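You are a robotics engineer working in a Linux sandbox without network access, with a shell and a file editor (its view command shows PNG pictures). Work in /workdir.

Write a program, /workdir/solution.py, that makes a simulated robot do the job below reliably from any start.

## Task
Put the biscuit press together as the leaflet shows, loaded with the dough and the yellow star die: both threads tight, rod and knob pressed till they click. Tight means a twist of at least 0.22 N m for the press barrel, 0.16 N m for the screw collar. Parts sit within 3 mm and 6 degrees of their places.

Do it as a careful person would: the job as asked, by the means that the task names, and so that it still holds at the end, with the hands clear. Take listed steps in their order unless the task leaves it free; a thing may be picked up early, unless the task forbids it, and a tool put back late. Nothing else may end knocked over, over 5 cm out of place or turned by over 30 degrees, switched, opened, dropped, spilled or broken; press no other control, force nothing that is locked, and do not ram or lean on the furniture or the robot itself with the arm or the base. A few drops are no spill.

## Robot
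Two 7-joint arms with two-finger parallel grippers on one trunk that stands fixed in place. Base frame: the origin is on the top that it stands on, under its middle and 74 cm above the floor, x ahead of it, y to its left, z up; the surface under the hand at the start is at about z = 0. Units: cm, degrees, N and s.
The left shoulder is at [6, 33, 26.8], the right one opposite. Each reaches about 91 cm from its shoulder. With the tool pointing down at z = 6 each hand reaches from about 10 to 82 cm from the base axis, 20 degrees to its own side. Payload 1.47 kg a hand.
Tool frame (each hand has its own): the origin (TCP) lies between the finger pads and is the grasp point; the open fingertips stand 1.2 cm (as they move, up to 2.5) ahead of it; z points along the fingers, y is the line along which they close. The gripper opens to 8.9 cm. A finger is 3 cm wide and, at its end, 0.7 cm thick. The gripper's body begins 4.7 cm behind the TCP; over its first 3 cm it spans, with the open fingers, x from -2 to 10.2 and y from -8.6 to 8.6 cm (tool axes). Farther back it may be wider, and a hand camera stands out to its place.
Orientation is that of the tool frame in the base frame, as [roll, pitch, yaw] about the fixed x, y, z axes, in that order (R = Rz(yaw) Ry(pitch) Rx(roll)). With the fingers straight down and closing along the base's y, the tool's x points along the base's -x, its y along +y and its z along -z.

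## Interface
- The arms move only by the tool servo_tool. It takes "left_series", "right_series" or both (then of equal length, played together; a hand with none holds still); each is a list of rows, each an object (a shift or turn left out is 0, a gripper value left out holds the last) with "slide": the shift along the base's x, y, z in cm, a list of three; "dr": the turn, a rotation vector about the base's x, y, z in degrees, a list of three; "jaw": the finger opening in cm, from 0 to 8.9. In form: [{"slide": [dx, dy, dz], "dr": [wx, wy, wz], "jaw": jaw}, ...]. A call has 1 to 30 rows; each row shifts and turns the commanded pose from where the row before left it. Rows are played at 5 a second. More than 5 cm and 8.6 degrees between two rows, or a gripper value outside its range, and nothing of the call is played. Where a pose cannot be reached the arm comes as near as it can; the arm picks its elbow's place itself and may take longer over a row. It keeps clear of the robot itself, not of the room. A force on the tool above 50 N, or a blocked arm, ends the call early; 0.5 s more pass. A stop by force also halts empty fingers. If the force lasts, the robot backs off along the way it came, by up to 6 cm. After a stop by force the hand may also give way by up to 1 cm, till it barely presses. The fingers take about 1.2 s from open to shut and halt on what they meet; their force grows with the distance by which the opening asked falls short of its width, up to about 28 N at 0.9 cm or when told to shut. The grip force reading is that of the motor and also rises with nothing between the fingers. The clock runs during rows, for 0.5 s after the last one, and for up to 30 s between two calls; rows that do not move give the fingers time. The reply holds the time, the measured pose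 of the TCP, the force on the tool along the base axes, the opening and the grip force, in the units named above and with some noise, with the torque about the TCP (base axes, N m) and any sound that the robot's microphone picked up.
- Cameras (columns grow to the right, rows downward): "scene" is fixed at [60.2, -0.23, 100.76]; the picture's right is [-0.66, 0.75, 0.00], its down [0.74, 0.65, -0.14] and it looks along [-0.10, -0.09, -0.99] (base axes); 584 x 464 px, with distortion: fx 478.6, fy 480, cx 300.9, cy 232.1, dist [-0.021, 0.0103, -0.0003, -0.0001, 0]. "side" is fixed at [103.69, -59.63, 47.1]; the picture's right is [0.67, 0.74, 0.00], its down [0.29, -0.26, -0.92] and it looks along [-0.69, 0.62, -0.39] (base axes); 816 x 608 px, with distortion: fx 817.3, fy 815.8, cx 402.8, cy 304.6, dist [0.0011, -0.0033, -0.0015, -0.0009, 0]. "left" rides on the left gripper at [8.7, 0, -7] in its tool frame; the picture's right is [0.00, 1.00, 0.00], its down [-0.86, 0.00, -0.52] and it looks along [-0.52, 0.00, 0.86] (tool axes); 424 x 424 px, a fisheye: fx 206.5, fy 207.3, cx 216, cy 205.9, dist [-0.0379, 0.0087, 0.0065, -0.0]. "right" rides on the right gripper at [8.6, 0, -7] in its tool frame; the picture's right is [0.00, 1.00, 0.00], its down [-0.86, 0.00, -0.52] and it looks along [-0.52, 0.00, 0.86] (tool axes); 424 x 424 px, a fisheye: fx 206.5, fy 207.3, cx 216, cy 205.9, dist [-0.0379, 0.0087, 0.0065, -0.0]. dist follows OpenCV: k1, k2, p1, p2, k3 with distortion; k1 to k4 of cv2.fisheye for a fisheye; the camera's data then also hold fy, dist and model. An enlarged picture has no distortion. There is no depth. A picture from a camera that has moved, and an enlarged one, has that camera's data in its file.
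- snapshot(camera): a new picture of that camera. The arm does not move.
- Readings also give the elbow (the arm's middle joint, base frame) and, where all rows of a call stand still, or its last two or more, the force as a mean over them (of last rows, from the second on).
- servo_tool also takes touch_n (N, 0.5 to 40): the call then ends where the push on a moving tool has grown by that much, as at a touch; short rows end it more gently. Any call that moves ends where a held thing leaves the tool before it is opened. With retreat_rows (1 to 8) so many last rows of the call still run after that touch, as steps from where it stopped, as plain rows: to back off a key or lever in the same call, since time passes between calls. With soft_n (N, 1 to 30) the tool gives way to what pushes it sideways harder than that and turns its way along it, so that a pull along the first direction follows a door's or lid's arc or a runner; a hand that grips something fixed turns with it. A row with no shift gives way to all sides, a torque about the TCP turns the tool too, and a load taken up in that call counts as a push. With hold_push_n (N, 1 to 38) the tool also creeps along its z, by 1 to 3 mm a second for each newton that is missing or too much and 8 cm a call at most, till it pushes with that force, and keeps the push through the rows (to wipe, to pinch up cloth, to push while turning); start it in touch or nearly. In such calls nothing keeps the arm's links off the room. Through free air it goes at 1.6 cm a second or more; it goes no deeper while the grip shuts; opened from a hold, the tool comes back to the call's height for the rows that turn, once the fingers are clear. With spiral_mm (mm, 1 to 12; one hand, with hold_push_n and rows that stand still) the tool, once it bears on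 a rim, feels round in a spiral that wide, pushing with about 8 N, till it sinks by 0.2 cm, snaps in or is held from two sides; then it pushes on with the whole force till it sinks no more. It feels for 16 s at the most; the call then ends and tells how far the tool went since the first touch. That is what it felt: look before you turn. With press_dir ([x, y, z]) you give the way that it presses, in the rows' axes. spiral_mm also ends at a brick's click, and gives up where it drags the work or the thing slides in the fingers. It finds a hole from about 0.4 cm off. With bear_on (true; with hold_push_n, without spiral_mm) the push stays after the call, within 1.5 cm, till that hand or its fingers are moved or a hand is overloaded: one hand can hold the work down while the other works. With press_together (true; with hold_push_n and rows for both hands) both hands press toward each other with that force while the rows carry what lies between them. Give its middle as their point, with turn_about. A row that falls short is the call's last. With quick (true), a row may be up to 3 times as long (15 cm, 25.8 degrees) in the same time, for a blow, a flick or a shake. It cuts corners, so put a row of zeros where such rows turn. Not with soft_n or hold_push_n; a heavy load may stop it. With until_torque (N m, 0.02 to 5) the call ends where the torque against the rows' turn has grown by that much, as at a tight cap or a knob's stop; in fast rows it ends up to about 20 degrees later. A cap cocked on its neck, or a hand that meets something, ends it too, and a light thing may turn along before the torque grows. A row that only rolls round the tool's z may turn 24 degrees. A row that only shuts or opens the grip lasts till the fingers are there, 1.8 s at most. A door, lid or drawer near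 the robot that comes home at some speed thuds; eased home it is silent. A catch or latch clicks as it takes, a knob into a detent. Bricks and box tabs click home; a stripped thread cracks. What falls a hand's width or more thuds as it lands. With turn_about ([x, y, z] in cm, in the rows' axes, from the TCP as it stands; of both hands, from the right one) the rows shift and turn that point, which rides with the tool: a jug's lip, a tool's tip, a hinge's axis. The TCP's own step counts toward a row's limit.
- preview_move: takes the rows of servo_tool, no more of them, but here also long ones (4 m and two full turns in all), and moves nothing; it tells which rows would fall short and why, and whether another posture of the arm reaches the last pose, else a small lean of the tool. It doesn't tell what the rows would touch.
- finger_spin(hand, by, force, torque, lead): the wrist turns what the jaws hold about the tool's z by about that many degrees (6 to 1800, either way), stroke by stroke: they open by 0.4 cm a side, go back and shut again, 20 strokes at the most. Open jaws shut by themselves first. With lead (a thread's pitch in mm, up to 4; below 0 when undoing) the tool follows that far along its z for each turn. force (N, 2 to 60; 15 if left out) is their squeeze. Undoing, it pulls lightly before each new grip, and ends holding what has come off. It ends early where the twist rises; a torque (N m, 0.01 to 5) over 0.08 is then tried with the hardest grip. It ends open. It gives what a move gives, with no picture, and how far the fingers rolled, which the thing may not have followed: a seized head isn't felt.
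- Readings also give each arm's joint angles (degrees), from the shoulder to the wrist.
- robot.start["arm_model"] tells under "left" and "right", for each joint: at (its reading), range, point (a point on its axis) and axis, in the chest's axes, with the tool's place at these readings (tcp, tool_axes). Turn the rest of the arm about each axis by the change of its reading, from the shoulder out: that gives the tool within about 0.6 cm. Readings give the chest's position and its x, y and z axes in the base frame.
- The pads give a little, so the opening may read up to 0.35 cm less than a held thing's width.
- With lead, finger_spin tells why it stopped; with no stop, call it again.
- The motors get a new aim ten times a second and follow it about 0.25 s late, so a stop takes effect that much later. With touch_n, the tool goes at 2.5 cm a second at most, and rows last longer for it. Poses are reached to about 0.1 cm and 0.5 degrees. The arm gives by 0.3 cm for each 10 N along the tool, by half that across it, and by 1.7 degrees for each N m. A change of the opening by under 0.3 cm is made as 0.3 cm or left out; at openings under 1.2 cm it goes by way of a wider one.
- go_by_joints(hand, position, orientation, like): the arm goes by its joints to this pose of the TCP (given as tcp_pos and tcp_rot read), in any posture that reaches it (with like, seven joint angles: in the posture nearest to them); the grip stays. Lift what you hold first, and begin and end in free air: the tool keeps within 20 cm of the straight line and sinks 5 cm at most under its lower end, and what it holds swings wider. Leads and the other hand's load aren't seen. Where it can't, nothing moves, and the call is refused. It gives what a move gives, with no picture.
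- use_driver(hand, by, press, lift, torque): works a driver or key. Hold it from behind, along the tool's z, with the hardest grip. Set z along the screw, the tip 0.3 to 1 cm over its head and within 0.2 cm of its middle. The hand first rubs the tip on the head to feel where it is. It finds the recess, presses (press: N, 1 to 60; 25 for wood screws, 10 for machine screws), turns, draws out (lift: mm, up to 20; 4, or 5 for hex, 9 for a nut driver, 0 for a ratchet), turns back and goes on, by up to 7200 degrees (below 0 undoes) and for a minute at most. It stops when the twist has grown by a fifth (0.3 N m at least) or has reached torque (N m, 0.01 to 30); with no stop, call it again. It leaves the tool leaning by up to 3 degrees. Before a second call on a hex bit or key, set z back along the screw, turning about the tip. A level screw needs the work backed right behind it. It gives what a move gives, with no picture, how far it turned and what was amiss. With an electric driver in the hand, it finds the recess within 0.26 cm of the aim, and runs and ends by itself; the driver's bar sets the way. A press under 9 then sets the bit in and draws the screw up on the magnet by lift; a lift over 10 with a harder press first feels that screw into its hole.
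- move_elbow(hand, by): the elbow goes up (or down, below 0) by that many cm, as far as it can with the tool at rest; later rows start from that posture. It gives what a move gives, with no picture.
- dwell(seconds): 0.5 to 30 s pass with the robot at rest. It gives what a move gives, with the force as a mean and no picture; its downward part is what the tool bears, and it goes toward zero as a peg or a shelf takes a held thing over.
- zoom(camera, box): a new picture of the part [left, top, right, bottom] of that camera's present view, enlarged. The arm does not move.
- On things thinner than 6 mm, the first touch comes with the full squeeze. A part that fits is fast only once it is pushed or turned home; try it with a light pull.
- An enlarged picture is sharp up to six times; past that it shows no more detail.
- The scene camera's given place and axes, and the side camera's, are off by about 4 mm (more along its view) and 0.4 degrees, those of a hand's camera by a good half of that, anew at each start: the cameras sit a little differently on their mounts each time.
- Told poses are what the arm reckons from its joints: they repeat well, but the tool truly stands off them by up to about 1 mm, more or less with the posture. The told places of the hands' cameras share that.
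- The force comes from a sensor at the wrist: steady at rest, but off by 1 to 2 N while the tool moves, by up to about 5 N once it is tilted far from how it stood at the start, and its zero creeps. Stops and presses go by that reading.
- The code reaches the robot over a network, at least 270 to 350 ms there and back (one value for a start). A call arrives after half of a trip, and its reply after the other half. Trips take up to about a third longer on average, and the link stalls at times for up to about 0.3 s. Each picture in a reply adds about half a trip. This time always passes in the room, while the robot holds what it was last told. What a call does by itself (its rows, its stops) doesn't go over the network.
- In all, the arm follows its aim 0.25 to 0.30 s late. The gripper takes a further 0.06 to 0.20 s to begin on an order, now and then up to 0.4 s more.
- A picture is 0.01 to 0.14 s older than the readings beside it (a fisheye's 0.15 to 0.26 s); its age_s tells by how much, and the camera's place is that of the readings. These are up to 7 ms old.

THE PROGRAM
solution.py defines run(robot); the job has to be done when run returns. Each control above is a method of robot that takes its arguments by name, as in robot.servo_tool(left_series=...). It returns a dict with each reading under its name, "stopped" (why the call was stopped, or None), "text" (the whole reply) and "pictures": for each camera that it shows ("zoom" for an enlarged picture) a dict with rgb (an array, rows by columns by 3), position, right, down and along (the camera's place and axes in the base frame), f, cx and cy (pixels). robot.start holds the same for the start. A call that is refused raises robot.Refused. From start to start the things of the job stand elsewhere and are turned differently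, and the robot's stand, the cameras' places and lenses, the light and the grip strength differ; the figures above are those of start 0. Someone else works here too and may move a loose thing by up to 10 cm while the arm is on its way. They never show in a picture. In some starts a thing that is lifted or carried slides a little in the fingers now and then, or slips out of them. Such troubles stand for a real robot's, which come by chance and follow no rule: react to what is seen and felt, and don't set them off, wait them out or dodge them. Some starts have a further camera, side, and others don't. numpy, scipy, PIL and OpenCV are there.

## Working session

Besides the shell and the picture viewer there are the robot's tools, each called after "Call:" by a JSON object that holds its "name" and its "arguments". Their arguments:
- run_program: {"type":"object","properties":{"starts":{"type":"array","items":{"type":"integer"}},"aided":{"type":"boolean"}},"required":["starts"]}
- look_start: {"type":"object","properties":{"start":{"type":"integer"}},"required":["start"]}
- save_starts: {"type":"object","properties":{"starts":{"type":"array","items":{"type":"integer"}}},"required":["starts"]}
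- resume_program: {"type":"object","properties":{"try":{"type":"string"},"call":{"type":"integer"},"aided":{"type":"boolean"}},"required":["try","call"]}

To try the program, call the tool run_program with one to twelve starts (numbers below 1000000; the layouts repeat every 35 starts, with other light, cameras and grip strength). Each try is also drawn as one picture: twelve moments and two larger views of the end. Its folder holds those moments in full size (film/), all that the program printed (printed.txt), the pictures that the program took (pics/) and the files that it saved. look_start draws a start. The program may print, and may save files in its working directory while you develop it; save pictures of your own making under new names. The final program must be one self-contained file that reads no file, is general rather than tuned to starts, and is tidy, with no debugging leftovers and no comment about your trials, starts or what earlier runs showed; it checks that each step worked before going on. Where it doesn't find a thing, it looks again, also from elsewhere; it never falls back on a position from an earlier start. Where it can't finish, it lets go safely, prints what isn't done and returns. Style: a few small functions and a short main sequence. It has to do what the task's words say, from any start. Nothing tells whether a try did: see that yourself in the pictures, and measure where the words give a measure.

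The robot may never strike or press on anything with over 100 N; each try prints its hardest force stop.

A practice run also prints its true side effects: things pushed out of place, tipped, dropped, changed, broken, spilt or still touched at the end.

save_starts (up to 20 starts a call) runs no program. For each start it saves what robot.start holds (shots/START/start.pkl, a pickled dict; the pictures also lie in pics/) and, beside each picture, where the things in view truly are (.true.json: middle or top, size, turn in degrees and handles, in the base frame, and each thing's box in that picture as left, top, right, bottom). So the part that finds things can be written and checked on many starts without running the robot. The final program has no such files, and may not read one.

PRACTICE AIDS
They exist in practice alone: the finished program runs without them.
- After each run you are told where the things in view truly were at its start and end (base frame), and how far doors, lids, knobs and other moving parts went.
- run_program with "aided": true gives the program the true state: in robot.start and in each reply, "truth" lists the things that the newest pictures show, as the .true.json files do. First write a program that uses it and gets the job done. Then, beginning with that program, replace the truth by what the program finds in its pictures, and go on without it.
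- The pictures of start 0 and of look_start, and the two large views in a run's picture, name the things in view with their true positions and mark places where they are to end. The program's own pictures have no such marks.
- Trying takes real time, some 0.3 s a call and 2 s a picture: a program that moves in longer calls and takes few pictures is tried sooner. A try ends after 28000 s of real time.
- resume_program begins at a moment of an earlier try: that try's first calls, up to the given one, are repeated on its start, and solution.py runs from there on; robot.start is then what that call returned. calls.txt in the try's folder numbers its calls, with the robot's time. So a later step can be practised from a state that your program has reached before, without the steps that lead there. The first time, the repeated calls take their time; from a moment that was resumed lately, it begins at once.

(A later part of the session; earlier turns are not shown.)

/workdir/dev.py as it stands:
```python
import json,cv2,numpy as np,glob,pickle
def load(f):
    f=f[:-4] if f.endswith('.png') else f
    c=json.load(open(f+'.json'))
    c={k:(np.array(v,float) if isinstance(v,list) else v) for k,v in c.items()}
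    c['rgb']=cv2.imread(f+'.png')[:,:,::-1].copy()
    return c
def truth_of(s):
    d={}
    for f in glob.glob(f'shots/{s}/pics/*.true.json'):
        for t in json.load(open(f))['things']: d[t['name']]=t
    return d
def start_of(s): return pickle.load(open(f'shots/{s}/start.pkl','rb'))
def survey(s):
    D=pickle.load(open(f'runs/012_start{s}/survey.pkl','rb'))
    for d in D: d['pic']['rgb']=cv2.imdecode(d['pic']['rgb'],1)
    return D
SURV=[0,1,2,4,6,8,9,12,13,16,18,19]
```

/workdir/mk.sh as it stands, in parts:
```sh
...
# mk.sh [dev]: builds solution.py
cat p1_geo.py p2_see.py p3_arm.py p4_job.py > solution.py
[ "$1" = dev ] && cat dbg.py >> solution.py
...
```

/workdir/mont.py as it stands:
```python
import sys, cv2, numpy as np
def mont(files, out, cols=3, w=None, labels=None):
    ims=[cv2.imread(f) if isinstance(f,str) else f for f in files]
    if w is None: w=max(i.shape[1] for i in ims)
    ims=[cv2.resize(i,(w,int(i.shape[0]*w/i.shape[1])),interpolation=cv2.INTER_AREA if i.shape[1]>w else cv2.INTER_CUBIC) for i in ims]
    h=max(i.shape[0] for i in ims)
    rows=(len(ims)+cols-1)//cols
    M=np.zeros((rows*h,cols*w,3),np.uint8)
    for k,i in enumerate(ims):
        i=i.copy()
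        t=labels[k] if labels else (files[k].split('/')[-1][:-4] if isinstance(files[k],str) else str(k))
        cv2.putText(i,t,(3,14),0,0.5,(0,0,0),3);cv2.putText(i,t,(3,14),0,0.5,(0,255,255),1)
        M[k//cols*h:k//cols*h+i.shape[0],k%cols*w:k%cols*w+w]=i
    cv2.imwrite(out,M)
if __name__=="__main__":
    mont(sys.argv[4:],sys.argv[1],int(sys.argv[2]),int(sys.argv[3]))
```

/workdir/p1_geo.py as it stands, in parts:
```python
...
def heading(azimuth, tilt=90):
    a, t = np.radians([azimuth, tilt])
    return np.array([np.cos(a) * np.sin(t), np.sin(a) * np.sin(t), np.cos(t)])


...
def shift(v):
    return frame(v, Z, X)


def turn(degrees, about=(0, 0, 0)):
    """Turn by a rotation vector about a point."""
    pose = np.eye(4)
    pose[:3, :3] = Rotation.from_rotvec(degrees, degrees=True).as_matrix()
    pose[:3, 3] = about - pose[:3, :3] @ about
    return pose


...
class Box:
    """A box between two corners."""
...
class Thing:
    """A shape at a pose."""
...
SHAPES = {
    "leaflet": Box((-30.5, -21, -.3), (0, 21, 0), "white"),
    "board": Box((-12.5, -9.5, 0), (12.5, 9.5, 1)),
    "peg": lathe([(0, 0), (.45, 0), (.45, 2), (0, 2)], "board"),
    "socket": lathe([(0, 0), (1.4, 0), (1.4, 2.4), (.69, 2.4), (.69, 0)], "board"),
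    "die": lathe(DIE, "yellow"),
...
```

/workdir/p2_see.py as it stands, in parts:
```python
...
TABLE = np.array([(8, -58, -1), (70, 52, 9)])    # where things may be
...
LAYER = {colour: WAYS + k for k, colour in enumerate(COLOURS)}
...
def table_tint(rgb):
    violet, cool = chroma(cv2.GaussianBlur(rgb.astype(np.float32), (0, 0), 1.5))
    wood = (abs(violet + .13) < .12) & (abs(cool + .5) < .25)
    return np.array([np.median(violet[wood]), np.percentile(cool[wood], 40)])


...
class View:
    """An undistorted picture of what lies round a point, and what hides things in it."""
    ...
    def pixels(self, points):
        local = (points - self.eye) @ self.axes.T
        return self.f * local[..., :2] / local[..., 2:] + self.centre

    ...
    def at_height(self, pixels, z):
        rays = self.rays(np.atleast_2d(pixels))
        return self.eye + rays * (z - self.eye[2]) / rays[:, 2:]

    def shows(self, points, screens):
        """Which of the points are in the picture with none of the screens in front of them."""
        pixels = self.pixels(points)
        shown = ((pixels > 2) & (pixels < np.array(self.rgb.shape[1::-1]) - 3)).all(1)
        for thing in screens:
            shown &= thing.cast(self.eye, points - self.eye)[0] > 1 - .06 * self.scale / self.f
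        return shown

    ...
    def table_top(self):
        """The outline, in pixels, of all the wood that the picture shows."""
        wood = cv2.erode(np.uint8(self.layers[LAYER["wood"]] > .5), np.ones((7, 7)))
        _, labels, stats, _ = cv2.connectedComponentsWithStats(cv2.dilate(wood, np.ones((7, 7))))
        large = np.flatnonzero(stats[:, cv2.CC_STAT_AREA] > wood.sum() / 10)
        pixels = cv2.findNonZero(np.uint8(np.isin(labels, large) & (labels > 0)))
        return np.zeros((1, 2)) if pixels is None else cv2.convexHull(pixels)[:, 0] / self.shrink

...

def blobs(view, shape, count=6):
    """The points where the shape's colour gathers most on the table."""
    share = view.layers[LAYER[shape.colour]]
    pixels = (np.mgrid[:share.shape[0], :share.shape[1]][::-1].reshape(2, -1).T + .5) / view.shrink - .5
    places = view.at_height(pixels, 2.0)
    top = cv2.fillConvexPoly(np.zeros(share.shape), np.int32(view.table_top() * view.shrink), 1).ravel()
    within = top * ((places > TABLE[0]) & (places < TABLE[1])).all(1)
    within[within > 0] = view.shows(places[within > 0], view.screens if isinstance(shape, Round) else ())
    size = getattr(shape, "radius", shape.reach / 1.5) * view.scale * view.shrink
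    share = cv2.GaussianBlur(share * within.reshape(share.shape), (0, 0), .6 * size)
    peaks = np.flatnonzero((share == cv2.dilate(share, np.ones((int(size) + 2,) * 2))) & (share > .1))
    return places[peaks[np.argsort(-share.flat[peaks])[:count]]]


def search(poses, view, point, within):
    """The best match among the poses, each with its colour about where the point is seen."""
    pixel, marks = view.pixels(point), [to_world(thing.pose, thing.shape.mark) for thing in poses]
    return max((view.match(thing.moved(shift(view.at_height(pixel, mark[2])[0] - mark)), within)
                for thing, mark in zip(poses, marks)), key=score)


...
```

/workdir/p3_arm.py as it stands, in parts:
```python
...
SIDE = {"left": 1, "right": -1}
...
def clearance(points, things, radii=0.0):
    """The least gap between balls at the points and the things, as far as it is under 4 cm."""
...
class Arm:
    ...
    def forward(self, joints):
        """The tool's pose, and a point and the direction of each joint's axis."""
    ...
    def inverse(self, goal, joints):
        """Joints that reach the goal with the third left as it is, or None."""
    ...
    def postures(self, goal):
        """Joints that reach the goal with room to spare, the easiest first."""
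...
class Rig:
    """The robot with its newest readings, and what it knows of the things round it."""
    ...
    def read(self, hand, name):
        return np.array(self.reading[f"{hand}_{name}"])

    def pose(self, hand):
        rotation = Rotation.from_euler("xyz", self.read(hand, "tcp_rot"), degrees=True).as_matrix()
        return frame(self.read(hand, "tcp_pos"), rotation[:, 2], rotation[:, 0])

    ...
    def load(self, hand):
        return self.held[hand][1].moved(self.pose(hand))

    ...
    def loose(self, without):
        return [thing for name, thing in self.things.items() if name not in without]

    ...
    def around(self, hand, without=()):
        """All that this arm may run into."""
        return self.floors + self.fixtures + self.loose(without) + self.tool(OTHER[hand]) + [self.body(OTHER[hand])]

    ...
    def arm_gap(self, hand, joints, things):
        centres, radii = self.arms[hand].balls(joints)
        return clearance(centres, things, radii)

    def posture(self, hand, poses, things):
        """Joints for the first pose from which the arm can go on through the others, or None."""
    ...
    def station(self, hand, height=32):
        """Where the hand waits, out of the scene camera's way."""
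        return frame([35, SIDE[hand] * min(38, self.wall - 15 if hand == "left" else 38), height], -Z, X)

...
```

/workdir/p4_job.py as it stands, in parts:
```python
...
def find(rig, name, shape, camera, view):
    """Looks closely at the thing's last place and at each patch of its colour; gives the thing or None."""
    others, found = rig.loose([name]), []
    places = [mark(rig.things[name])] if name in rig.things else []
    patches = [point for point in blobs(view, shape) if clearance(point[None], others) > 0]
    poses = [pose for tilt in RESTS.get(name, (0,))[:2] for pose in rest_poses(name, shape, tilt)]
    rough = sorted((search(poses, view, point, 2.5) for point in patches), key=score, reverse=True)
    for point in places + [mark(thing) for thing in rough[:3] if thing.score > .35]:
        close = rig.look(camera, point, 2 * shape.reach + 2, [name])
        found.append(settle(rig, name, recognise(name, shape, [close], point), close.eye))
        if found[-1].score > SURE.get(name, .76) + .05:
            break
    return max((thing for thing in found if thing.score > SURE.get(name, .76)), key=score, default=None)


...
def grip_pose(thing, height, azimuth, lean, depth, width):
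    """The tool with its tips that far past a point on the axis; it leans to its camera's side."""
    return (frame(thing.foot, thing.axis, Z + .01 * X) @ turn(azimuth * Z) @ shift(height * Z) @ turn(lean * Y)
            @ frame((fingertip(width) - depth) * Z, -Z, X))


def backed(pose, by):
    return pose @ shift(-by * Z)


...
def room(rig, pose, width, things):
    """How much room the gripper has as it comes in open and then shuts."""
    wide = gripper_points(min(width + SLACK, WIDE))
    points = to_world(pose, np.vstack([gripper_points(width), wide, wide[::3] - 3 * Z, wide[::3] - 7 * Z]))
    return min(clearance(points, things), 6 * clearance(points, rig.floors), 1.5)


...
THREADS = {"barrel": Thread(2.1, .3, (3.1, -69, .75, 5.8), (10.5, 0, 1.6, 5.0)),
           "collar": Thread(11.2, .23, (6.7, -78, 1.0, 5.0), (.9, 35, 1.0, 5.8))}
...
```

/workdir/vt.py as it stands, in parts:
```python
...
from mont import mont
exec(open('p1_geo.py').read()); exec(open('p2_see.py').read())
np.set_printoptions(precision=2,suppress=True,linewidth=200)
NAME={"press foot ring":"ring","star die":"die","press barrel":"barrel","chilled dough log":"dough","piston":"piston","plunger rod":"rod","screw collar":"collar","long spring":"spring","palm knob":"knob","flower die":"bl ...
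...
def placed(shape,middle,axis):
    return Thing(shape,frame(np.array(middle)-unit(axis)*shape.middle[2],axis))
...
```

```bash
cd /workdir/runs/013_start5 && cut -c1-200 log.txt | head -150; ls
```

```text
[0] > do_step ['die']
[0] > survey ['press', 'die']
[1] t3 L joints [39.46 28.46 29.64] F [0.1 0.1 0.2] Mz -0.01 op 8.87 0.1 q [ 30 -30 -19 132  -8  76 -75]   
[2] t5 L joints [34.97 30.96 31.98] F [ 0.  -0.2  0.1] Mz 0.0 op 8.87 0.1 q [  4 -37   0 135   0  82   4]   
[3] t8 R joints [ 38.85 -25.84  32.98] F [ 0.   0.  -0.1] Mz 0.01 op 8.87 0.1 q [ 20 -28  -6 127  -2  81 -75]   
[4] t10 R joints [ 34.99 -38.04  31.98] F [ 0.1  0.  -0.2] Mz 0.0 op 8.87 0.1 q [ -8 -36  -1 134  -1  82  -9]   
[6]    rec press sc 0.93 foot [46.22 -4.79 -0.09] tilt 0.0 err [-0.48 -0.49 -0.09] true tilt 0 ['006_scene']
[7]    rec die sc 0.88 foot [ 49.99 -28.32   1.78] tilt 0.0 err [-0.41 -0.52 -0.27] true tilt 0 ['007_scene']
[8]    rec barrel sc 0.87 foot [ 37.91 -32.73   3.21] tilt 91.7 err [-0.42 -0.54 -0.45] true tilt 90 ['008_scene']
[9]    rec dough sc 0.86 foot [ 39.57 -26.74   0.37] tilt 0.0 err [-0.53 -0.54 -0.63] true tilt 0 ['009_scene']
[10]    rec piston sc 0.93 foot [54.56  8.99  0.41] tilt 0.0 err [-0.54 -0.51 -0.59] true tilt 0 ['010_scene']
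[11]    rec collar sc 0.94 foot [43.11 17.79  0.49] tilt 0.0 err [-0.59 -0.51 -0.56] true tilt 0 ['011_scene']
[12]    rec spring sc 0.19 foot [ 12.03 -33.65   0.77] tilt 0.0 err [-22.97 -46.15  -0.23] true tilt 0 ['012_scene']
[13]    rec spring sc 0.18 foot [ 11.95 -33.66   0.57] tilt 0.0 err [-23.05 -46.16  -0.43] true tilt 0 ['013_scene']
[14]    rec spring sc 0.25 foot [11.53 28.23  1.82] tilt 97.1 err [-23.42  18.51  -2.33] true tilt 0 ['014_scene']
[15]    rec knob sc 0.83 foot [45.57 26.92  0.32] tilt 0.0 err [-0.33 -0.78  0.32] true tilt 0 ['015_scene']
[16]    rec blue die sc 0.81 foot [ 53.42 -21.99   1.77] tilt 0.0  ['016_scene']
[17]    rec pink die sc 0.85 foot [ 54.53 -33.91   1.8 ] tilt 0.0  ['017_scene']
[18]    fit press sc 0.90 foot [46.84 -4.67  0.  ] tilt 0.0 err [ 0.14 -0.37  0.  ] true tilt 0 ['018_left']
[19]    fit press sc 0.92 foot [46.78 -4.37 -0.  ] tilt 0.0 err [ 0.08 -0.07 -0.  ] true tilt 0 ['019_right']
[19] > pick_up ['die']
[19]    easiest -> ('right', 'z', array([-0., -0., -1.]), 'x', array([ 0.,  1., -0.]), array([  6.,  -1.,   0., 126.,  -0.,  55., -84.])) 0.2s
[20] t31 R jaw 7.6 [ 35.   -38.02  31.96] F [ 0.1  0.1 -0.2] Mz 0.0 op 7.6 0.0 q [ -8 -36  -1 134  -1  82  -9]   
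[21] t34 R joints [ 50.64 -28.01  17.95] F [-0.3 -0.1  0.1] Mz -0.01 op 7.6 0.0 q [  5  -1   1 126   0  54 -84]   
[22]    rec die sc 0.90 foot [ 50.66 -27.97   1.92] tilt 0.0 err [ 0.26 -0.17 -0.13] true tilt 0 ['022_right']
[22]    easiest -> ('right', 'z', array([ 0., -0., -1.]), 'x', array([ 0.,  1., -0.]), array([  6.,   8.,   0., 132.,  -0.,  40., -84.])) 0.2s
[23] t36 R joints [ 50.59 -27.91   8.96] F [-0.1  0.  -0.2] Mz -0.01 op 7.6 0.0 q [  5   8   1 132   0  40 -84]   
[24]    rec die sc 0.91 foot [ 50.65 -27.95   2.  ] tilt 0.0 err [ 0.25 -0.15 -0.05] true tilt 0 ['022_right', '024_right']
[24]    easiest -> ('right', 'z', array([ 0.,  0., -1.]), 'x', array([-0.,  1.,  0.]), array([  6.,  10.,   0., 132.,  -0.,  38., -84.])) 0.2s
[25] t39 R joints [ 50.63 -27.93   7.91] F [0.2 0.1 0. ] Mz 0.01 op 7.6 0.1 q [  5  10   1 132   0  38 -84]   
[26] t42 R 9 rows [ 50.68 -27.95   4.55] F [0.1 0.  0.2] Mz 0.02 op 7.6 0.0 q [  5  14   1 133   0  33 -83]   
[27] t44 R jaw 0.0 [ 50.7  -27.94   4.6 ] F [0.  0.  0.3] Mz 0.01 op 4.93 27.4 q [  5  14   1 133   0  33 -83]   
[28] t47 R 10 rows [ 50.62 -27.97  13.65] F [ 0.2 -0.3 -0.1] Mz 0.0 op 4.93 27.1 q [  5   3   2 130   0  47 -83]   
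[28] > put_in ['right', 'die']
[28] > line_up ['right', 'die']
[29] t48 L jaw 8.9 [34.98 30.96 31.98] F [ 0.1 -0.3 -0.2] Mz 0.0 op 8.87 0.1 q [  4 -37   0 135   0  83   4]   
[30] t50 L joints [46.93 12.05 18.96] F [ 0.8  0.1 -0.3] Mz -0.07 op 8.87 0.0 q [ 12  -3   1 134  50  52  70]   
[31] t53 R joints [46.84 -4.47  7.98] F [0.1 0.  0. ] Mz 0.01 op 4.93 27.0 q [ 32  17   3 121  -1  42   1]   
[33]    fit press sc 0.90 foot [46.53 -4.52 -0.  ] tilt 0.3 err [-0.18 -0.22 -0.  ] true tilt 0 ['032_right', '033_left']
[33]    fit die sc 0.90 foot [46.69 -4.75  5.44] tilt 0.4 err [-0.21 -0.25  0.09] true tilt 0 ['032_right', '033_left']
[34] t56 R 1 rows [46.66 -4.23  8.01] F [ 0.2 -0.1 -0.1] Mz 0.0 op 4.93 27.0 q [ 32  17   3 121  -1  42   1]   
[36]    fit press sc 0.89 foot [46.52 -4.53 -0.02] tilt 0.3 err [-0.19 -0.22 -0.02] true tilt 0 ['035_right', '036_left']
[36]    fit die sc 0.89 foot [46.52 -4.53  5.39] tilt 0.4 err [-0.18 -0.33  0.04] true tilt 0 ['035_right', '036_left']
[37] t58 R 1 rows [46.67 -4.26  8.  ] F [ 0.1 -0.1 -0.2] Mz -0.01 op 4.93 27.5 q [ 32  17   3 121  -1  42   1]   
[38] t63 R 18 rows [46.64 -4.24  5.75] F [0.  0.2 0.8] Mz -0.01 op 4.93 26.9 q [ 32  20   3 122  -2  38   1]  STOP stopped in row 17 (right hand): the force on the tool changed by as much as was asked
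[39] t64 R 1 rows [46.6  -4.28  5.83] F [0.  0.1 0.1] Mz 0.0 op 4.93 27.4 q [ 32  20   3 122  -2  38   1]   
[40] t65 R jaw 7.0 [46.61 -4.27  5.83] F [-0.1  0.1  0.2] Mz 0.01 op 6.99 0.1 q [ 32  20   3 122  -2  38   1]   
[41] t67 R 2 rows [46.67 -4.25  7.99] F [ 0.   0.  -0.1] Mz 0.0 op 6.99 0.0 q [ 32  17   3 121  -2  42   1]   
[43]    fit press sc 0.85 foot [46.57 -4.49 -0.01] tilt 0.3 err [-0.13 -0.29 -0.01] true tilt 0 ['042_right', '043_left']
[43] > do_step ['barrel']
[43] > survey ['press', 'barrel']
[44] t71 L joints [34.93 38.09 31.98] F [ 0.2 -0.2 -0.2] Mz 0.0 op 8.87 0.0 q [ -9 -36   0 134   0  82 -10]   
[45] t73 R joints [ 34.98 -38.05  32.03] F [0.1 0.1 0.2] Mz -0.01 op 6.99 0.0 q [ -9 -36   0 134   0  83 -10]   
[47]    rec press sc 0.88 foot [46.84 -4.47 -0.1 ] tilt 0.0 err [ 0.14 -0.27 -0.1 ] true tilt 0 ['047_scene']
[48]    rec barrel sc 0.86 foot [ 39.77 -30.46   3.15] tilt 91.6 err [ 0.14 -0.27 -0.5 ] true tilt 90 ['048_scene']
[49]    rec spring sc 0.22 foot [ 12.9  -35.23   1.13] tilt 87.5 err [-22.81 -45.03  -2.54] true tilt 0 ['049_scene']
[50]    rec spring sc 0.22 foot [ 13.06 -35.15   1.37] tilt 90.2 err [-22.75 -44.97  -2.44] true tilt 0 ['050_scene']
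[51]    rec spring sc 0.30 foot [ 8.49 26.11  1.71] tilt 95.5 err [-24.64  15.67  -2.36] true tilt 0 ['051_scene']
[51] > pick_up ['barrel']
[51]    easiest -> ('right', 'z', array([-0.03,  0.01, -1.  ]), 'x', array([ 0.83, -0.55, -0.03]), array([  0., -16.,   0., 135.,   1.,  62.,  33.])) 0.2s
[52] t80 R jaw 7.6 [ 35.   -38.02  32.  ] F [0.  0.  0.2] Mz -0.01 op 7.6 0.1 q [ -9 -36   0 134   0  83 -10]   
[53] t82 R joints [ 43.78 -32.75  21.42] F [ 0.  -0.3  0.2] Mz 0.0 op 7.6 0.1 q [  0 -15   0 135   1  62  34]   
[54]    rec barrel sc 0.87 foot [ 39.62 -30.21   3.33] tilt 90.5 err [ 0.02  0.02 -0.22] true tilt 90 ['054_right']
[54]    easiest -> ('right', 'z', array([-0.01,  0.  , -1.  ]), 'x', array([ 0.84, -0.55, -0.01]), array([  1.,  -9.,   0., 146.,   0.,  44.,  34.])) 0.2s
[55] t85 R joints [ 43.12 -32.45  12.2 ] F [ 0.1 -0.3  0.3] Mz 0.0 op 7.6 0.1 q [  0  -9   1 146   0  44  34]   
[56]    rec barrel sc 0.88 foot [ 39.64 -30.23   3.46] tilt 90.5 err [ 0.04 -0.01 -0.09] true tilt 90 ['054_right', '056_right']
[56]    easiest -> ('right', 'z', array([-0.01,  0.  , -1.  ]), 'x', array([ 0.84, -0.55, -0.01]), array([  1.,  -8.,   0., 146.,   0.,  42.,  34.])) 0.2s
[57] t87 R joints [ 43.16 -32.46  11.3 ] F [0.1 0.  0.2] Mz 0.01 op 7.6 0.0 q [  0  -8   1 146   0  42  34]   
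[58] t92 R 17 rows [ 42.98 -32.41   4.67] F [ 0.2 -0.1  0.4] Mz 0.0 op 7.6 0.0 q [  0   2   1 149  -1  29  35]   
[59] t94 R jaw 0.0 [ 42.97 -32.41   4.68] F [0.  0.2 0.5] Mz 0.0 op 4.93 26.3 q [  0   2   1 149  -1  29  35]   
[60] t97 R 10 rows [ 42.9  -32.45  13.7 ] F [ 0.  -0.1 -0.3] Mz -0.01 op 4.93 27.0 q [  0 -11   1 145   0  47  34]   
[60] > hand_over ['right', 'barrel']
[61] t100 R joints [ 46.86 -17.48  17.48] F [-0.1  0.1  0.1] Mz -0.01 op 4.93 27.1 q [ 17  -6  -4 135  28  48 -34]   
[62] t102 R joints [48.04 -1.79 23.81] F [0.  0.2 0.1] Mz -0.04 op 4.93 27.4 q [  25    0   -2  125   57   50 -104]   
[63] t104 L jaw 7.6 [35.02 37.98 32.02] F [-0.2  0.4 -0.3] Mz 0.0 op 7.6 0.1 q [ -9 -36   0 134   0  82  -9]   
[64] t107 L joints [47.98 12.33 36.37] F [ 0.9  0.4 -0.2] Mz -0.1 op 7.6 0.0 q [  5 -11   2 117  47  74  83]   
[65]    fit barrel sc 0.84 foot [47.88 -3.45 20.36] tilt 44.9 err [-0.19  0.25  0.18] true tilt 45 ['065_left']
[66] t109 L 4 rows [48.06  8.05 31.85] F [0.9 0.6 0.1] Mz -0.09 op 7.6 0.0 q [  8  -8   6 122  50  65  82]   
[67]    fit barrel sc 0.84 foot [47.84 -3.15 20.54] tilt 44.9 err [-0.22  0.55  0.36] true tilt 45 ['065_left', '067_left']
[68] t111 L 1 rows [47.99  7.59 31.33] F [ 0.4 -0.4 -0.5] Mz -0.04 op 7.6 0.1 q [  8  -8   6 122  50  64  81]   
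[69] t114 L 12 rows [48.    4.49 28.28] F [ 0.7  0.9 -0.2] Mz -0.08 op 7.6 0.1 q [ 10  -5   9 124  53  58  80]   
[70] t117 L jaw 0.0 [47.97  4.51 28.24] F [0.4 1.1 0.1] Mz -0.08 op 4.93 27.5 q [ 10  -5   9 124  53  58  80]   
[71] t118 R jaw 7.5 [48.07 -1.72 23.82] F [-0.1  0.5  0.7] Mz -0.04 op 7.51 0.0 q [  25    0   -2  125   57   50 -104]   
[72] t120 R 5 rows [47.98 -8.16 30.23] F [0.  0.4 0.8] Mz -0.03 op 7.51 0.0 q [  20   -8   -6  124   50   62 -100]   
[73] t123 R joints [ 34.98 -38.03  31.95] F [0.  0.2 0.2] Mz 0.0 op 7.51 0.1 q [-10 -36   0 134   0  82 -10]   
[73] > put_in ['left', 'barrel']
[73] > line_up ['left', 'barrel']
[74] t124 R jaw 8.9 [ 35.01 -38.01  31.96] F [-0.1  0.1  0.2] Mz 0.0 op 8.87 0.0 q [-10 -36   0 134   0  82 -10]   
[75] t127 R joints [ 46.9  -21.19  19.01] F [-0.1  0.3  1. ] Mz -0.05 op 8.87 0.0 q [ -2  -5   1 134  45  61  62]   
[76] t130 L joints [46.84 -4.48 16.29] F [-0.2  0.3 -0.1] Mz 0.01 op 4.93 27.4 q [ 42  20   1 103   0  58   8]   
[78]    fit press sc 0.80 foot [46.64 -3.8  -0.16] tilt 0.0 err [-0.06  0.4  -0.16] true tilt 0 ['077_left', '078_right']
[78]    fit barrel sc 0.80 foot [46.66 -4.13  4.71] tilt 1.1 err [-0.05  0.47 -0.04] true tilt 0 ['077_left', '078_right']
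[79] t133 L 1 rows [46.82 -4.1  16.76] F [-0.2  0.1 -0.3] Mz 0.01 op 4.93 27.4 q [ 42  19   1 103   0  58   8]   
[81]    fit press sc 0.86 foot [46.63 -3.83 -0.15] tilt 0.0 err [-0.06  0.37 -0.15] true tilt 0 ['080_left', '081_right']
[81]    fit barrel sc 0.79 foot [46.61 -3.77  5.22] tilt 1.0 err [-0.1   0.43 -0.03] true tilt 0 ['080_left', '081_right']
[82] t135 L 1 rows [46.91 -4.18 16.83] F [-0.4  0.4 -0.1] Mz -0.01 op 4.93 27.4 q [ 42  19   1 103   0  58   8]   
[83] t141 L 20 rows [46.9  -4.25 14.4 ] F [-0.3 -0.2  0.5] Mz 0.0 op 4.93 27.7 q [ 42  21   1 104   0  55   8]  STOP stopped in row 20 (left hand): the force on the tool changed by as much as was aske
[84] t142 L 1 rows [46.88 -4.24 14.43] F [-0.1 -0.2 -0.3] Mz 0.01 op 4.93 27.9 q [ 41  21   1 104   0  55   8]   
[85] t144 L jaw 7.0 [46.88 -4.25 14.46] F [-0.2 -0.3 -0.1] Mz 0.0 op 7.05 0.1 q [ 41  20   1 104   0  55   8]   
[86] t145 L 2 rows [46.86 -4.08 16.83] F [-0.4  0.1 -0.3] Mz 0.0 op 7.05 0.0 q [ 41  19   1 103   0  58   8]   
[88]    fit press sc 0.85 foot [46.68 -3.86 -0.11] tilt 0.4 err [-0.02  0.45 -0.11] true tilt 0 ['087_left', '088_right']
[88] > survey ['press']
[89] t148 L joints [34.97 38.   32.03] F [-0.1  0.6 -0.2] Mz 0.01 op 7.05 0.1 q [ -9 -36   0 134   0  82 -10]   
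[90] t151 R joints [ 34.97 -38.02  32.03] F [-0.3  0.   0.4] Mz -0.01 op 8.87 0.1 q [ -9 -36   0 134   0  82 -10]   
[92]    rec press sc 0.88 foot [46.86 -4.51 -0.1 ] tilt 0.0 err [ 0.16 -0.21 -0.1 ] true tilt 0 ['092_scene']
[93]    rec spring sc 0.18 foot [ 54.22 -22.8    0.65] tilt 0.0 err [ 19.22 -35.3   -0.35] true tilt 0 ['093_scene']
[94]    rec spring sc 0.18 foot [ 14.32 -32.68   0.38] tilt 0.0 err [-20.68 -45.18  -0.62] true tilt 0 ['094_scene']
[95]    rec spring sc 0.23 foot [ 12.17 -34.92   1.43] tilt 91.9 err [-22.79 -44.63  -2.46] true tilt 0 ['095_scene']
[95] > tighten ['barrel']
[95] > steady []
[95] SETBACK in easiest there is no room for a grip
[95] > free_hands []
[96] t158 L jaw 8.9 [35.02 37.97 31.99] F [-0.1  0.  -0.3] Mz 0.0 op 8.87 0.0 q [ -9 -36   0 134   0  82  -9]   
[97] t160 R jaw 8.9 [ 34.98 -38.01  32.  ] F [-0.2  0.   0.4] Mz 0.0 op 8.87 0.1 q [ -9 -36   0 134   0  82  -9]   
[97] > do_step ['barrel']
[97] > survey ['press']
[99]    rec press sc 0.90 foot [46.86 -4.51 -0.11] tilt 0.0 err [ 0.16 -0.21 -0.11] true tilt 0 ['099_scene']
[100]    rec spring sc 0.19 foot [ 54.19 -22.77   0.58] tilt 0.0 err [ 19.19 -35.27  -0.42] true tilt 0 ['100_scene']
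[101]    rec spring sc 0.20 foot [ 54.96 -22.94   0.57] tilt 0.0 err [ 19.96 -35.44  -0.43] true tilt 0 ['101_scene']
[102]    rec spring sc 0.21 foot [ 11.93 -34.66   0.99] tilt 82.5 err [-22.8  -44.4   -2.45] true tilt 0 ['102_scene']
[102] > tighten ['barrel']
[102] > steady []
[102] SETBACK in easiest there is no room for a grip
[102] > free_hands []
[103] t167 L jaw 8.9 [35.02 37.97 31.99] F [ 0.   0.  -0.3] Mz 0.0 op 8.87 0.1 q [ -9 -36   0 134   0  82  -9]   
[104] t168 R jaw 8.9 [ 34.98 -38.01  32.  ] F [-0.2  0.   0.4] Mz 0.0 op 8.87 0.1 q [ -9 -36   0 134   0  82  -9]   
[104] > do_step ['barrel']
[104] > survey ['press']
[106]    rec press sc 0.89 foot [46.86 -4.51 -0.11] tilt 0.0 err [ 0.16 -0.21 -0.11] true tilt 0 ['106_scene']
[107]    rec spring sc 0.19 foot [ 54.14 -22.84   0.36] tilt 0.0 err [ 19.14 -35.34  -0.64] true tilt 0 ['107_scene']
[108]    rec spring sc 0.19 foot [ 54.25 -22.79   0.59] tilt 0.0 err [ 19.25 -35.29  -0.41] true tilt 0 ['108_scene']
[109]    rec spring sc 0.21 foot [ 12.93 -35.14   1.24] tilt 91.3 err [-22.88 -44.96  -2.63] true tilt 0 ['109_scene']
[109] > tighten ['barrel']
[109] > steady []
[109] SETBACK in easiest there is no room for a grip
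[109] > free_hands []
[110] t175 L jaw 8.9 [35.02 37.97 31.99] F [-0.4 -0.2 -0.1] Mz 0.0 op 8.87 0.0 q [ -9 -36   0 134   0  82  -9]   
[111] t176 R jaw 8.9 [ 34.98 -38.01  32.  ] F [-0.2 -0.1  0.4] Mz 0.0 op 8.87 0.0 q [ -9 -36   0 134   0  82  -9]   
[111] > do_step ['barrel']
[111] > survey ['press']
[113]    rec press sc 0.89 foot [46.86 -4.51 -0.11] tilt 0.0 err [ 0.16 -0.21 -0.11] true tilt 0 ['113_scene']
[114]    rec spring sc 0.18 foot [ 54.2  -22.89   0.42] tilt 0.0 err [ 19.2  -35.39  -0.58] true tilt 0 ['114_scene']
[115]    rec spring sc 0.18 foot [ 54.19 -20.19  -0.04] tilt 0.0 err [ 19.19 -32.69  -1.04] true tilt 0 ['115_scene']
[116]    rec spring sc 0.22 foot [ 11.95 -34.76   1.05] tilt 84.3 err [-22.81 -44.48  -2.48] true tilt 0 ['116_scene']
[116] > tighten ['barrel']
[116] > steady []
[116] SETBACK in easiest there is no room for a grip
[116] > free_hands []
[117] t183 L jaw 8.9 [35.02 37.97 31.99] F [-0.4  0.  -0.3] Mz 0.0 op 8.87 0.2 q [ -9 -36   0 134   0  82  -9]   
[118] t184 R jaw 8.9 [ 34.98 -38.01  32.  ] F [-0.1  0.   0.4] Mz 0.0 op 8.87 0.0 q [ -9 -36   0 134   0  82  -9]   
calls.txt
film
film.png
log.txt
o006_scene.jpg
o007_scene.jpg
o008_scene.jpg
o009_scene.jpg
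o010_scene.jpg
o011_scene.jpg
o012_scene.jpg
o013_scene.jpg
o014_scene.jpg
o015_scene.jpg
o016_scene.jpg
o017_scene.jpg
o018_left.jpg
o019_right.jpg
o022_right.jpg
o024_right.jpg
o032_right.jpg
o033_left.jpg
o035_right.jpg
o036_left.jpg
o042_right.jpg
o043_left.jpg
o047_scene.jpg
o048_scene.jpg
o049_scene.jpg
o050_scene.jpg
o051_scene.jpg
o054_right.jpg
o056_right.jpg
o065_left.jpg
o067_left.jpg
o077_left.jpg
o078_right.jpg
o080_left.jpg
o081_right.jpg
o087_left.jpg
o088_right.jpg
o092_scene.jpg
o093_scene.jpg
o094_scene.jpg
o095_scene.jpg
o099_scene.jpg
o100_scene.jpg
o101_scene.jpg
o102_scene.jpg
o106_scene.jpg
o107_scene.jpg
o108_scene.jpg
o109_scene.jpg
o113_scene.jpg
o114_scene.jpg
o115_scene.jpg
o116_scene.jpg
o120_scene.jpg
o121_scene.jpg
o122_scene.jpg
o123_scene.jpg
o127_scene.jpg
o128_scene.jpg
o129_scene.jpg
o130_scene.jpg
pics
printed.txt
solution.py
```

```bash
cd /workdir && ls runs/013_start5/pics | head -8 && cat > /tmp/c.py <<'E'
exec(open('vt.py').read())
import glob
f=sorted(glob.glob('runs/013_start5/pics/*zoom*.png'))[0]
p=load(f); print(f,p['rgb'].shape,p['f'],p['cx'],p['cy'])
tint=table_tint(start_of(5)['pictures']['scene']['rgb'])
v=View(p,tint,np.array([42.,0,0]))
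c=np.array([35,12.5,3.8]); u=v.pixels(c); print(u,v.scale)
a=p['rgb'][:,:,::-1]; b=cv2.cvtColor(np.uint8(v.layers[LAYER['coil']]*255),cv2.COLOR_GRAY2BGR)
mont([a,b],'v/a.png',2,700)
mont([f'runs/013_start5/o{n}.jpg' for n in ('035_right','036_left','042_right','043_left','065_left','067_left','080_left','081_right')],'v/b.png',4,380)
E
python3 - < /tmp/c.py
```

```text
000_left.json
000_left.png
000_right.json
000_right.png
000_scene.json
000_scene.png
000_side.json
000_side.png
runs/013_start5/pics/006_zoom.png (462, 584, 3) 580.4 300.8 230.9
[369.21 163.  ] 5.523595765674678
```

View /workdir/v/a.png

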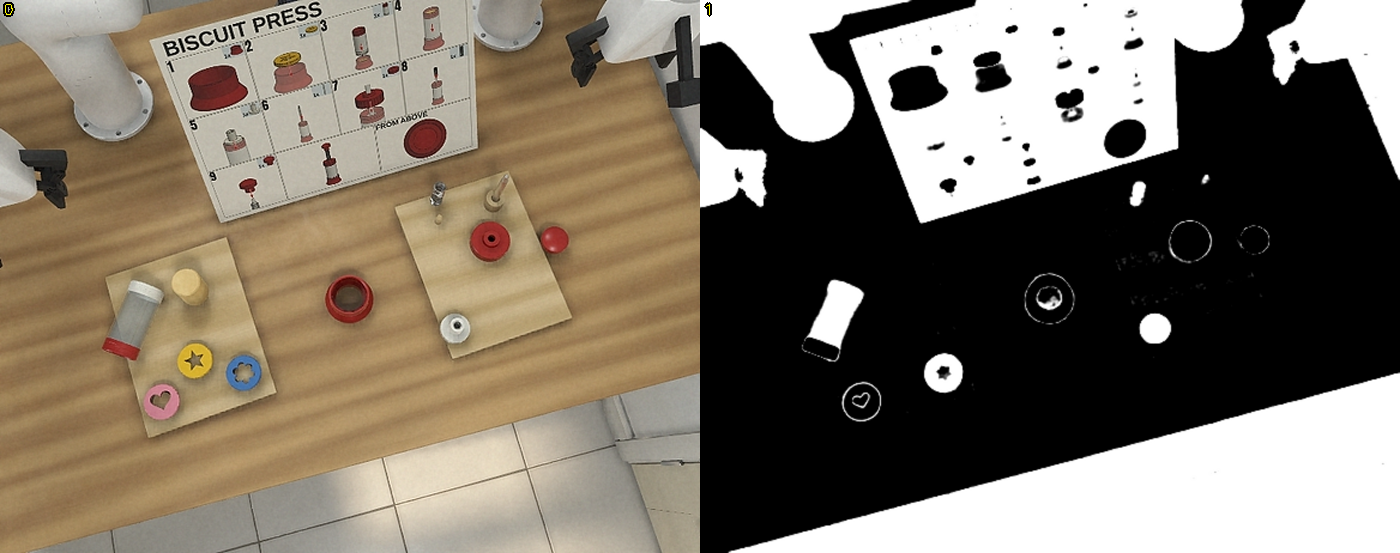

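View /workdir/v/b.png

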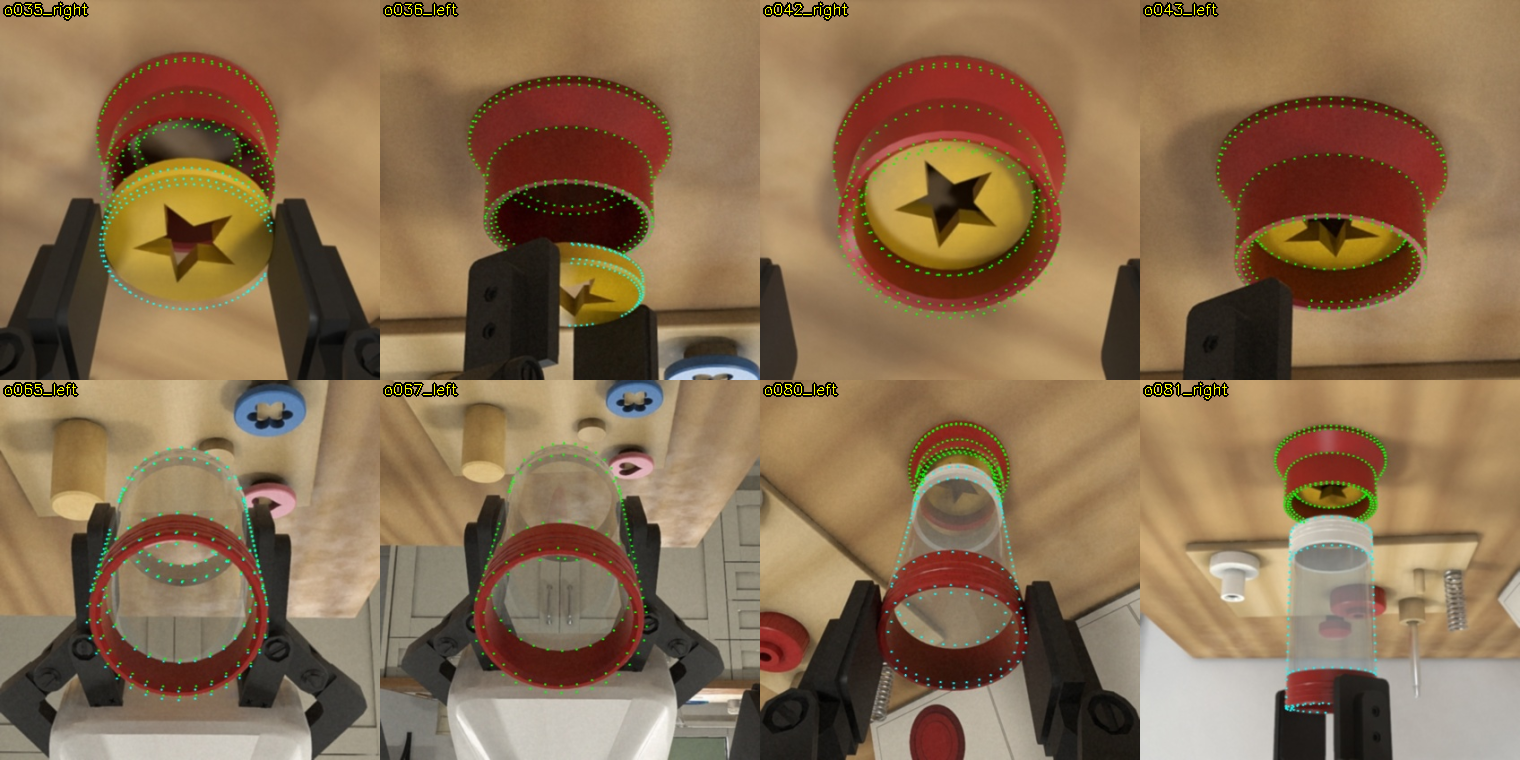

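```bash
cd /workdir && python3 - <<'E'
s=open('p2_see.py').read()
i=s.index('def blobs('); j=s.index('def search(')
s=s[:i]+'''def blobs(view, shape, count, screens=()):
    """The points on the table where the shape's colour gathers most, in patches of about its size."""
    share = view.layers[LAYER[shape.colour]]
    pixels = (np.mgrid[:share.shape[0], :share.shape[1]][::-1].reshape(2, -1).T + .5) / view.shrink - .5
    places = view.at_height(pixels, 2.0)
    top = cv2.fillConvexPoly(np.zeros(share.shape), np.int32(view.table_top() * view.shrink), 1).ravel()
    within = top * ((places > TABLE[0]) & (places < TABLE[1])).all(1)
    size = getattr(shape, "radius", shape.reach / 1.5) * view.scale * view.shrink
    share = (cv2.GaussianBlur(share * within.reshape(share.shape), (0, 0), .6 * size)
             - isinstance(shape, Round) * cv2.GaussianBlur(share, (0, 0), 2 * size))
    peaks = np.flatnonzero((share == cv2.dilate(share, np.ones((int(size) + 2,) * 2))) & (share > .08))
    places = places[peaks[np.argsort(-share.flat[peaks])]]
    return places[view.shows(places, screens)][:count]


'''+s[j:]
open('p2_see.py','w').write(s)
s=open('p4_job.py').read()
s=s.replace('''    patches = [point for point in blobs(view, shape) if clearance(point[None], others) > 0]
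''','''    patches = blobs(view, shape, 6, others + rig.fixtures[:1])
''')
open('p4_job.py','w').write(s)
E
cat > sim.py <<'E'
# offline planning simulator: exec(open('sim.py').read())
exec(open('vt.py').read()); exec(open('p4_job.py').read())
class Fake:
    class Refused(Exception): pass
    def __init__(s,n): s.start=start_of(n)
def set_joints(rig,h,q):
    T=rig.arms[h].forward(np.array(q,float))[0]; r=rig.reading=dict(rig.reading)
    r[h+'_joint angles']=list(q); r[h+'_tcp_pos']=list(T[:3,3]); r[h+'_tcp_rot']=list(Rotation.from_matrix(T[:3,:3]).as_euler('xyz',degrees=True))
def fake_call(rig,control,**k):
    if control=='go_by_joints': set_joints(rig,k['hand'],k['like'])
    if control=='servo_tool':
        h='left' if 'left_series' in k else 'right'
        for row in k[h+'_series']:
            if 'jaw' in row: rig.reading={**rig.reading,h+'_opening':row['jaw']}
            else:
                T=rig.pose(h); q=rig.arms[h].inverse(shift(row['slide'])@turn(row['dr'],T[:3,3])@T,rig.read(h,'joint angles'))
                assert q is not None,'servo unreachable'
                set_joints(rig,h,q)
    return {**rig.reading,'stopped':None}
def world(n,wall=48):
    rig=Rig(Fake(n)); rig.call=lambda c,**k: fake_call(rig,c,**k); T={NAME[k]:v for k,v in truth_of(n).items()}
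    rig.wall=wall
    L=T['leaflet']; a=L['yaw']-90
    base=shift([*L['centre'][:2],0])@turn(a*Z)@shift([9.5,0,0])
    rig.floors+=[Thing(Box((-12.8,-9.8,-1),(12.8,9.8,1)),shift([*T[b]['centre'][:2],0])@turn((T[b]['yaw']-90)*Z)) for b in('die board','rod board')]
    board=rig.floors[-1].pose
    rig.fixtures=[Thing(SHAPES['leaflet'],base@turn(60.5*Y)),Thing(Box((-20,-21,0),(-5,21,1)),base),Thing(Box((-50,wall,0),(90,99,150)),np.eye(4)),
        Thing(SHAPES['peg'],board@shift([-8,-4,1])),Thing(SHAPES['socket'],board@shift([-8,5,1]))]
    for k,t in T.items():
        if k in SHAPES and k!='leaflet':
            rig.things['press' if k=='ring' else k]=placed(SHAPES[k],t['centre'],heading(t['yaw']-90,t.get('tilt',0)))
    for h in SIDE: set_joints(rig,h,next(rig.arms[h].postures(rig.station(h))))
    return rig
E
cat > /tmp/c.py <<'E'
exec(open('sim.py').read())
for name in ('barrel','collar'):
  print(name)
  for n in (5,0,8,16):
    rig=world(n); press=rig.things['press']; height,lean,depth,width=THREADS[name].held
    gone=['die','barrel']+(['dough','piston','rod','collar'] if name=='collar' else [])
    for g in gone: rig.things.pop(g)
    things=rig.fixtures+rig.loose(['press']); row=[]
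    for az in range(-180,180,15):
        P=grip_pose(press,height,az,lean,depth,width); g=room(rig,P,width,things); o=''
        for h in SIDE:
            qs=list(rig.arms[h].postures(P)); 
            o+=(h[0].upper() if rig.posture(h,[backed(P,13),P],rig.around(h,['press'])) is not None else h[0] if qs else '.')
        row.append(f"{(az+360)%360-180}:{o}{'*' if g>.1 else ''}")
    print(n,' '.join(row))
rig=world(5); press=rig.things['press']; height,lean,depth,width=THREADS['barrel'].held
for az in (70,90,110,130,150,180):
    P=grip_pose(press,height,az,lean,depth,width)
    for e in (0,-35,35):
        q=rig.arms['right'].inverse(P,[0,20,e,110,90,70,-140])
        print(az-180,e,q if q is None else (np.round(q),round(rig.arm_gap('right',q,rig.around('right',['press'])),1)))
E
time python3 - < /tmp/c.py
```

```text
barrel
5 0:..* 15:..* 30:..* 45:..* 60:..* 75:.. 90:..* 105:..* 120:.. 135:..* 150:..* 165:.. -180:.. -165:.. -150:..* -135:..* -120:.. -105:.. -90:..* -75:..* -60:..* -45:..* -30:..* -15:..*
0 0:..* 15:..* 30:..* 45:..* 60:.. 75:..* 90:..* 105:..* 120:..* 135:..* 150:.. 165:.. -180:.. -165:.. -150:.. -135:.. -120:..* -105:..* -90:..* -75:..* -60:.. -45:.. -30:..* -15:..*
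8 0:..* 15:..* 30:..* 45:.. 60:..* 75:..* 90:..* 105:.. 120:.. 135:..* 150:.. 165:.. -180:.. -165:.. -150:.. -135:.. -120:.. -105:.. -90:.. -75:.. -60:..* -45:..* -30:..* -15:..*
16 0:..* 15:..* 30:..* 45:..* 60:..* 75:..* 90:.. 105:.. 120:.. 135:.. 150:.. 165:.. -180:.. -165:.. -150:.. -135:.. -120:.. -105:.. -90:.. -75:.. -60:.. -45:.. -30:..* -15:..*
collar
5 0:..* 15:..* 30:..* 45:..* 60:..* 75:..* 90:..* 105:..* 120:..* 135:..* 150:.. 165:.. -180:.. -165:.. -150:.. -135:..* -120:..* -105:..* -90:..* -75:..* -60:..* -45:..* -30:..* -15:..*
0 0:..* 15:..* 30:..* 45:..* 60:..* 75:..* 90:..* 105:..* 120:..* 135:.. 150:.. 165:.. -180:.. -165:.. -150:.. -135:..* -120:..* -105:..* -90:..* -75:..* -60:..* -45:..* -30:..* -15:..*
8 0:..* 15:..* 30:..* 45:..* 60:..* 75:..* 90:..* 105:.. 120:.. 135:.. 150:.. 165:.. -180:.. -165:.. -150:.. -135:.. -120:..* -105:..* -90:..* -75:..* -60:..* -45:..* -30:..* -15:..*
16 0:..* 15:..* 30:..* 45:..* 60:..* 75:..* 90:..* 105:.. 120:.. 135:.. 150:.. 165:.. -180:.. -165:.. -150:.. -135:.. -120:..* -105:..* -90:..* -75:..* -60:..* -45:..* -30:..* -15:..*
-110 0 None
-110 -35 (array([  52.,   31.,  -35.,  142.,  126.,   75., -160.]), np.float64(-1.0))
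-110 35 None
-90 0 (array([  10.,   32.,    0.,  129.,   92.,   67., -159.]), np.float64(1.3))
-90 -35 (array([  44.,   38.,  -35.,  129.,  103.,   85., -157.]), np.float64(1.3))
-90 35 (array([ -23.,   38.,   35.,  129.,   81.,   49., -158.]), np.float64(1.3))
-70 0 (array([   9.,   40.,    0.,  113.,   70.,   76., -153.]), np.float64(1.3))
-70 -35 (array([  39.,   47.,  -35.,  112.,   86.,   96., -156.]), np.float64(1.3))
-70 35 (array([ -22.,   47.,   35.,  115.,   51.,   58., -144.]), np.float64(1.3))
-50 0 (array([  10.,   51.,    0.,   93.,   54.,   89., -149.]), np.float64(2.2))
-50 -35 (array([  36.,   58.,  -35.,   91.,   75.,  108., -156.]), np.float64(2.2))
-50 35 (array([ -17.,   57.,   35.,   95.,   30.,   75., -135.]), np.float64(2.2))
-30 0 (array([  14.,   64.,    0.,   68.,   42.,  106., -147.]), np.float64(1.1))
-30 -35 (array([  33.,   70.,  -35.,   65.,   67.,  121., -156.]), np.float64(0.7))
-30 35 (array([  -7.,   69.,   35.,   70.,   16.,   96., -133.]), np.float64(1.8))
0 0 None
0 -35 None
0 35 None
real	0m14.865s
user	0m14.956s
sys	0m0.099s
```

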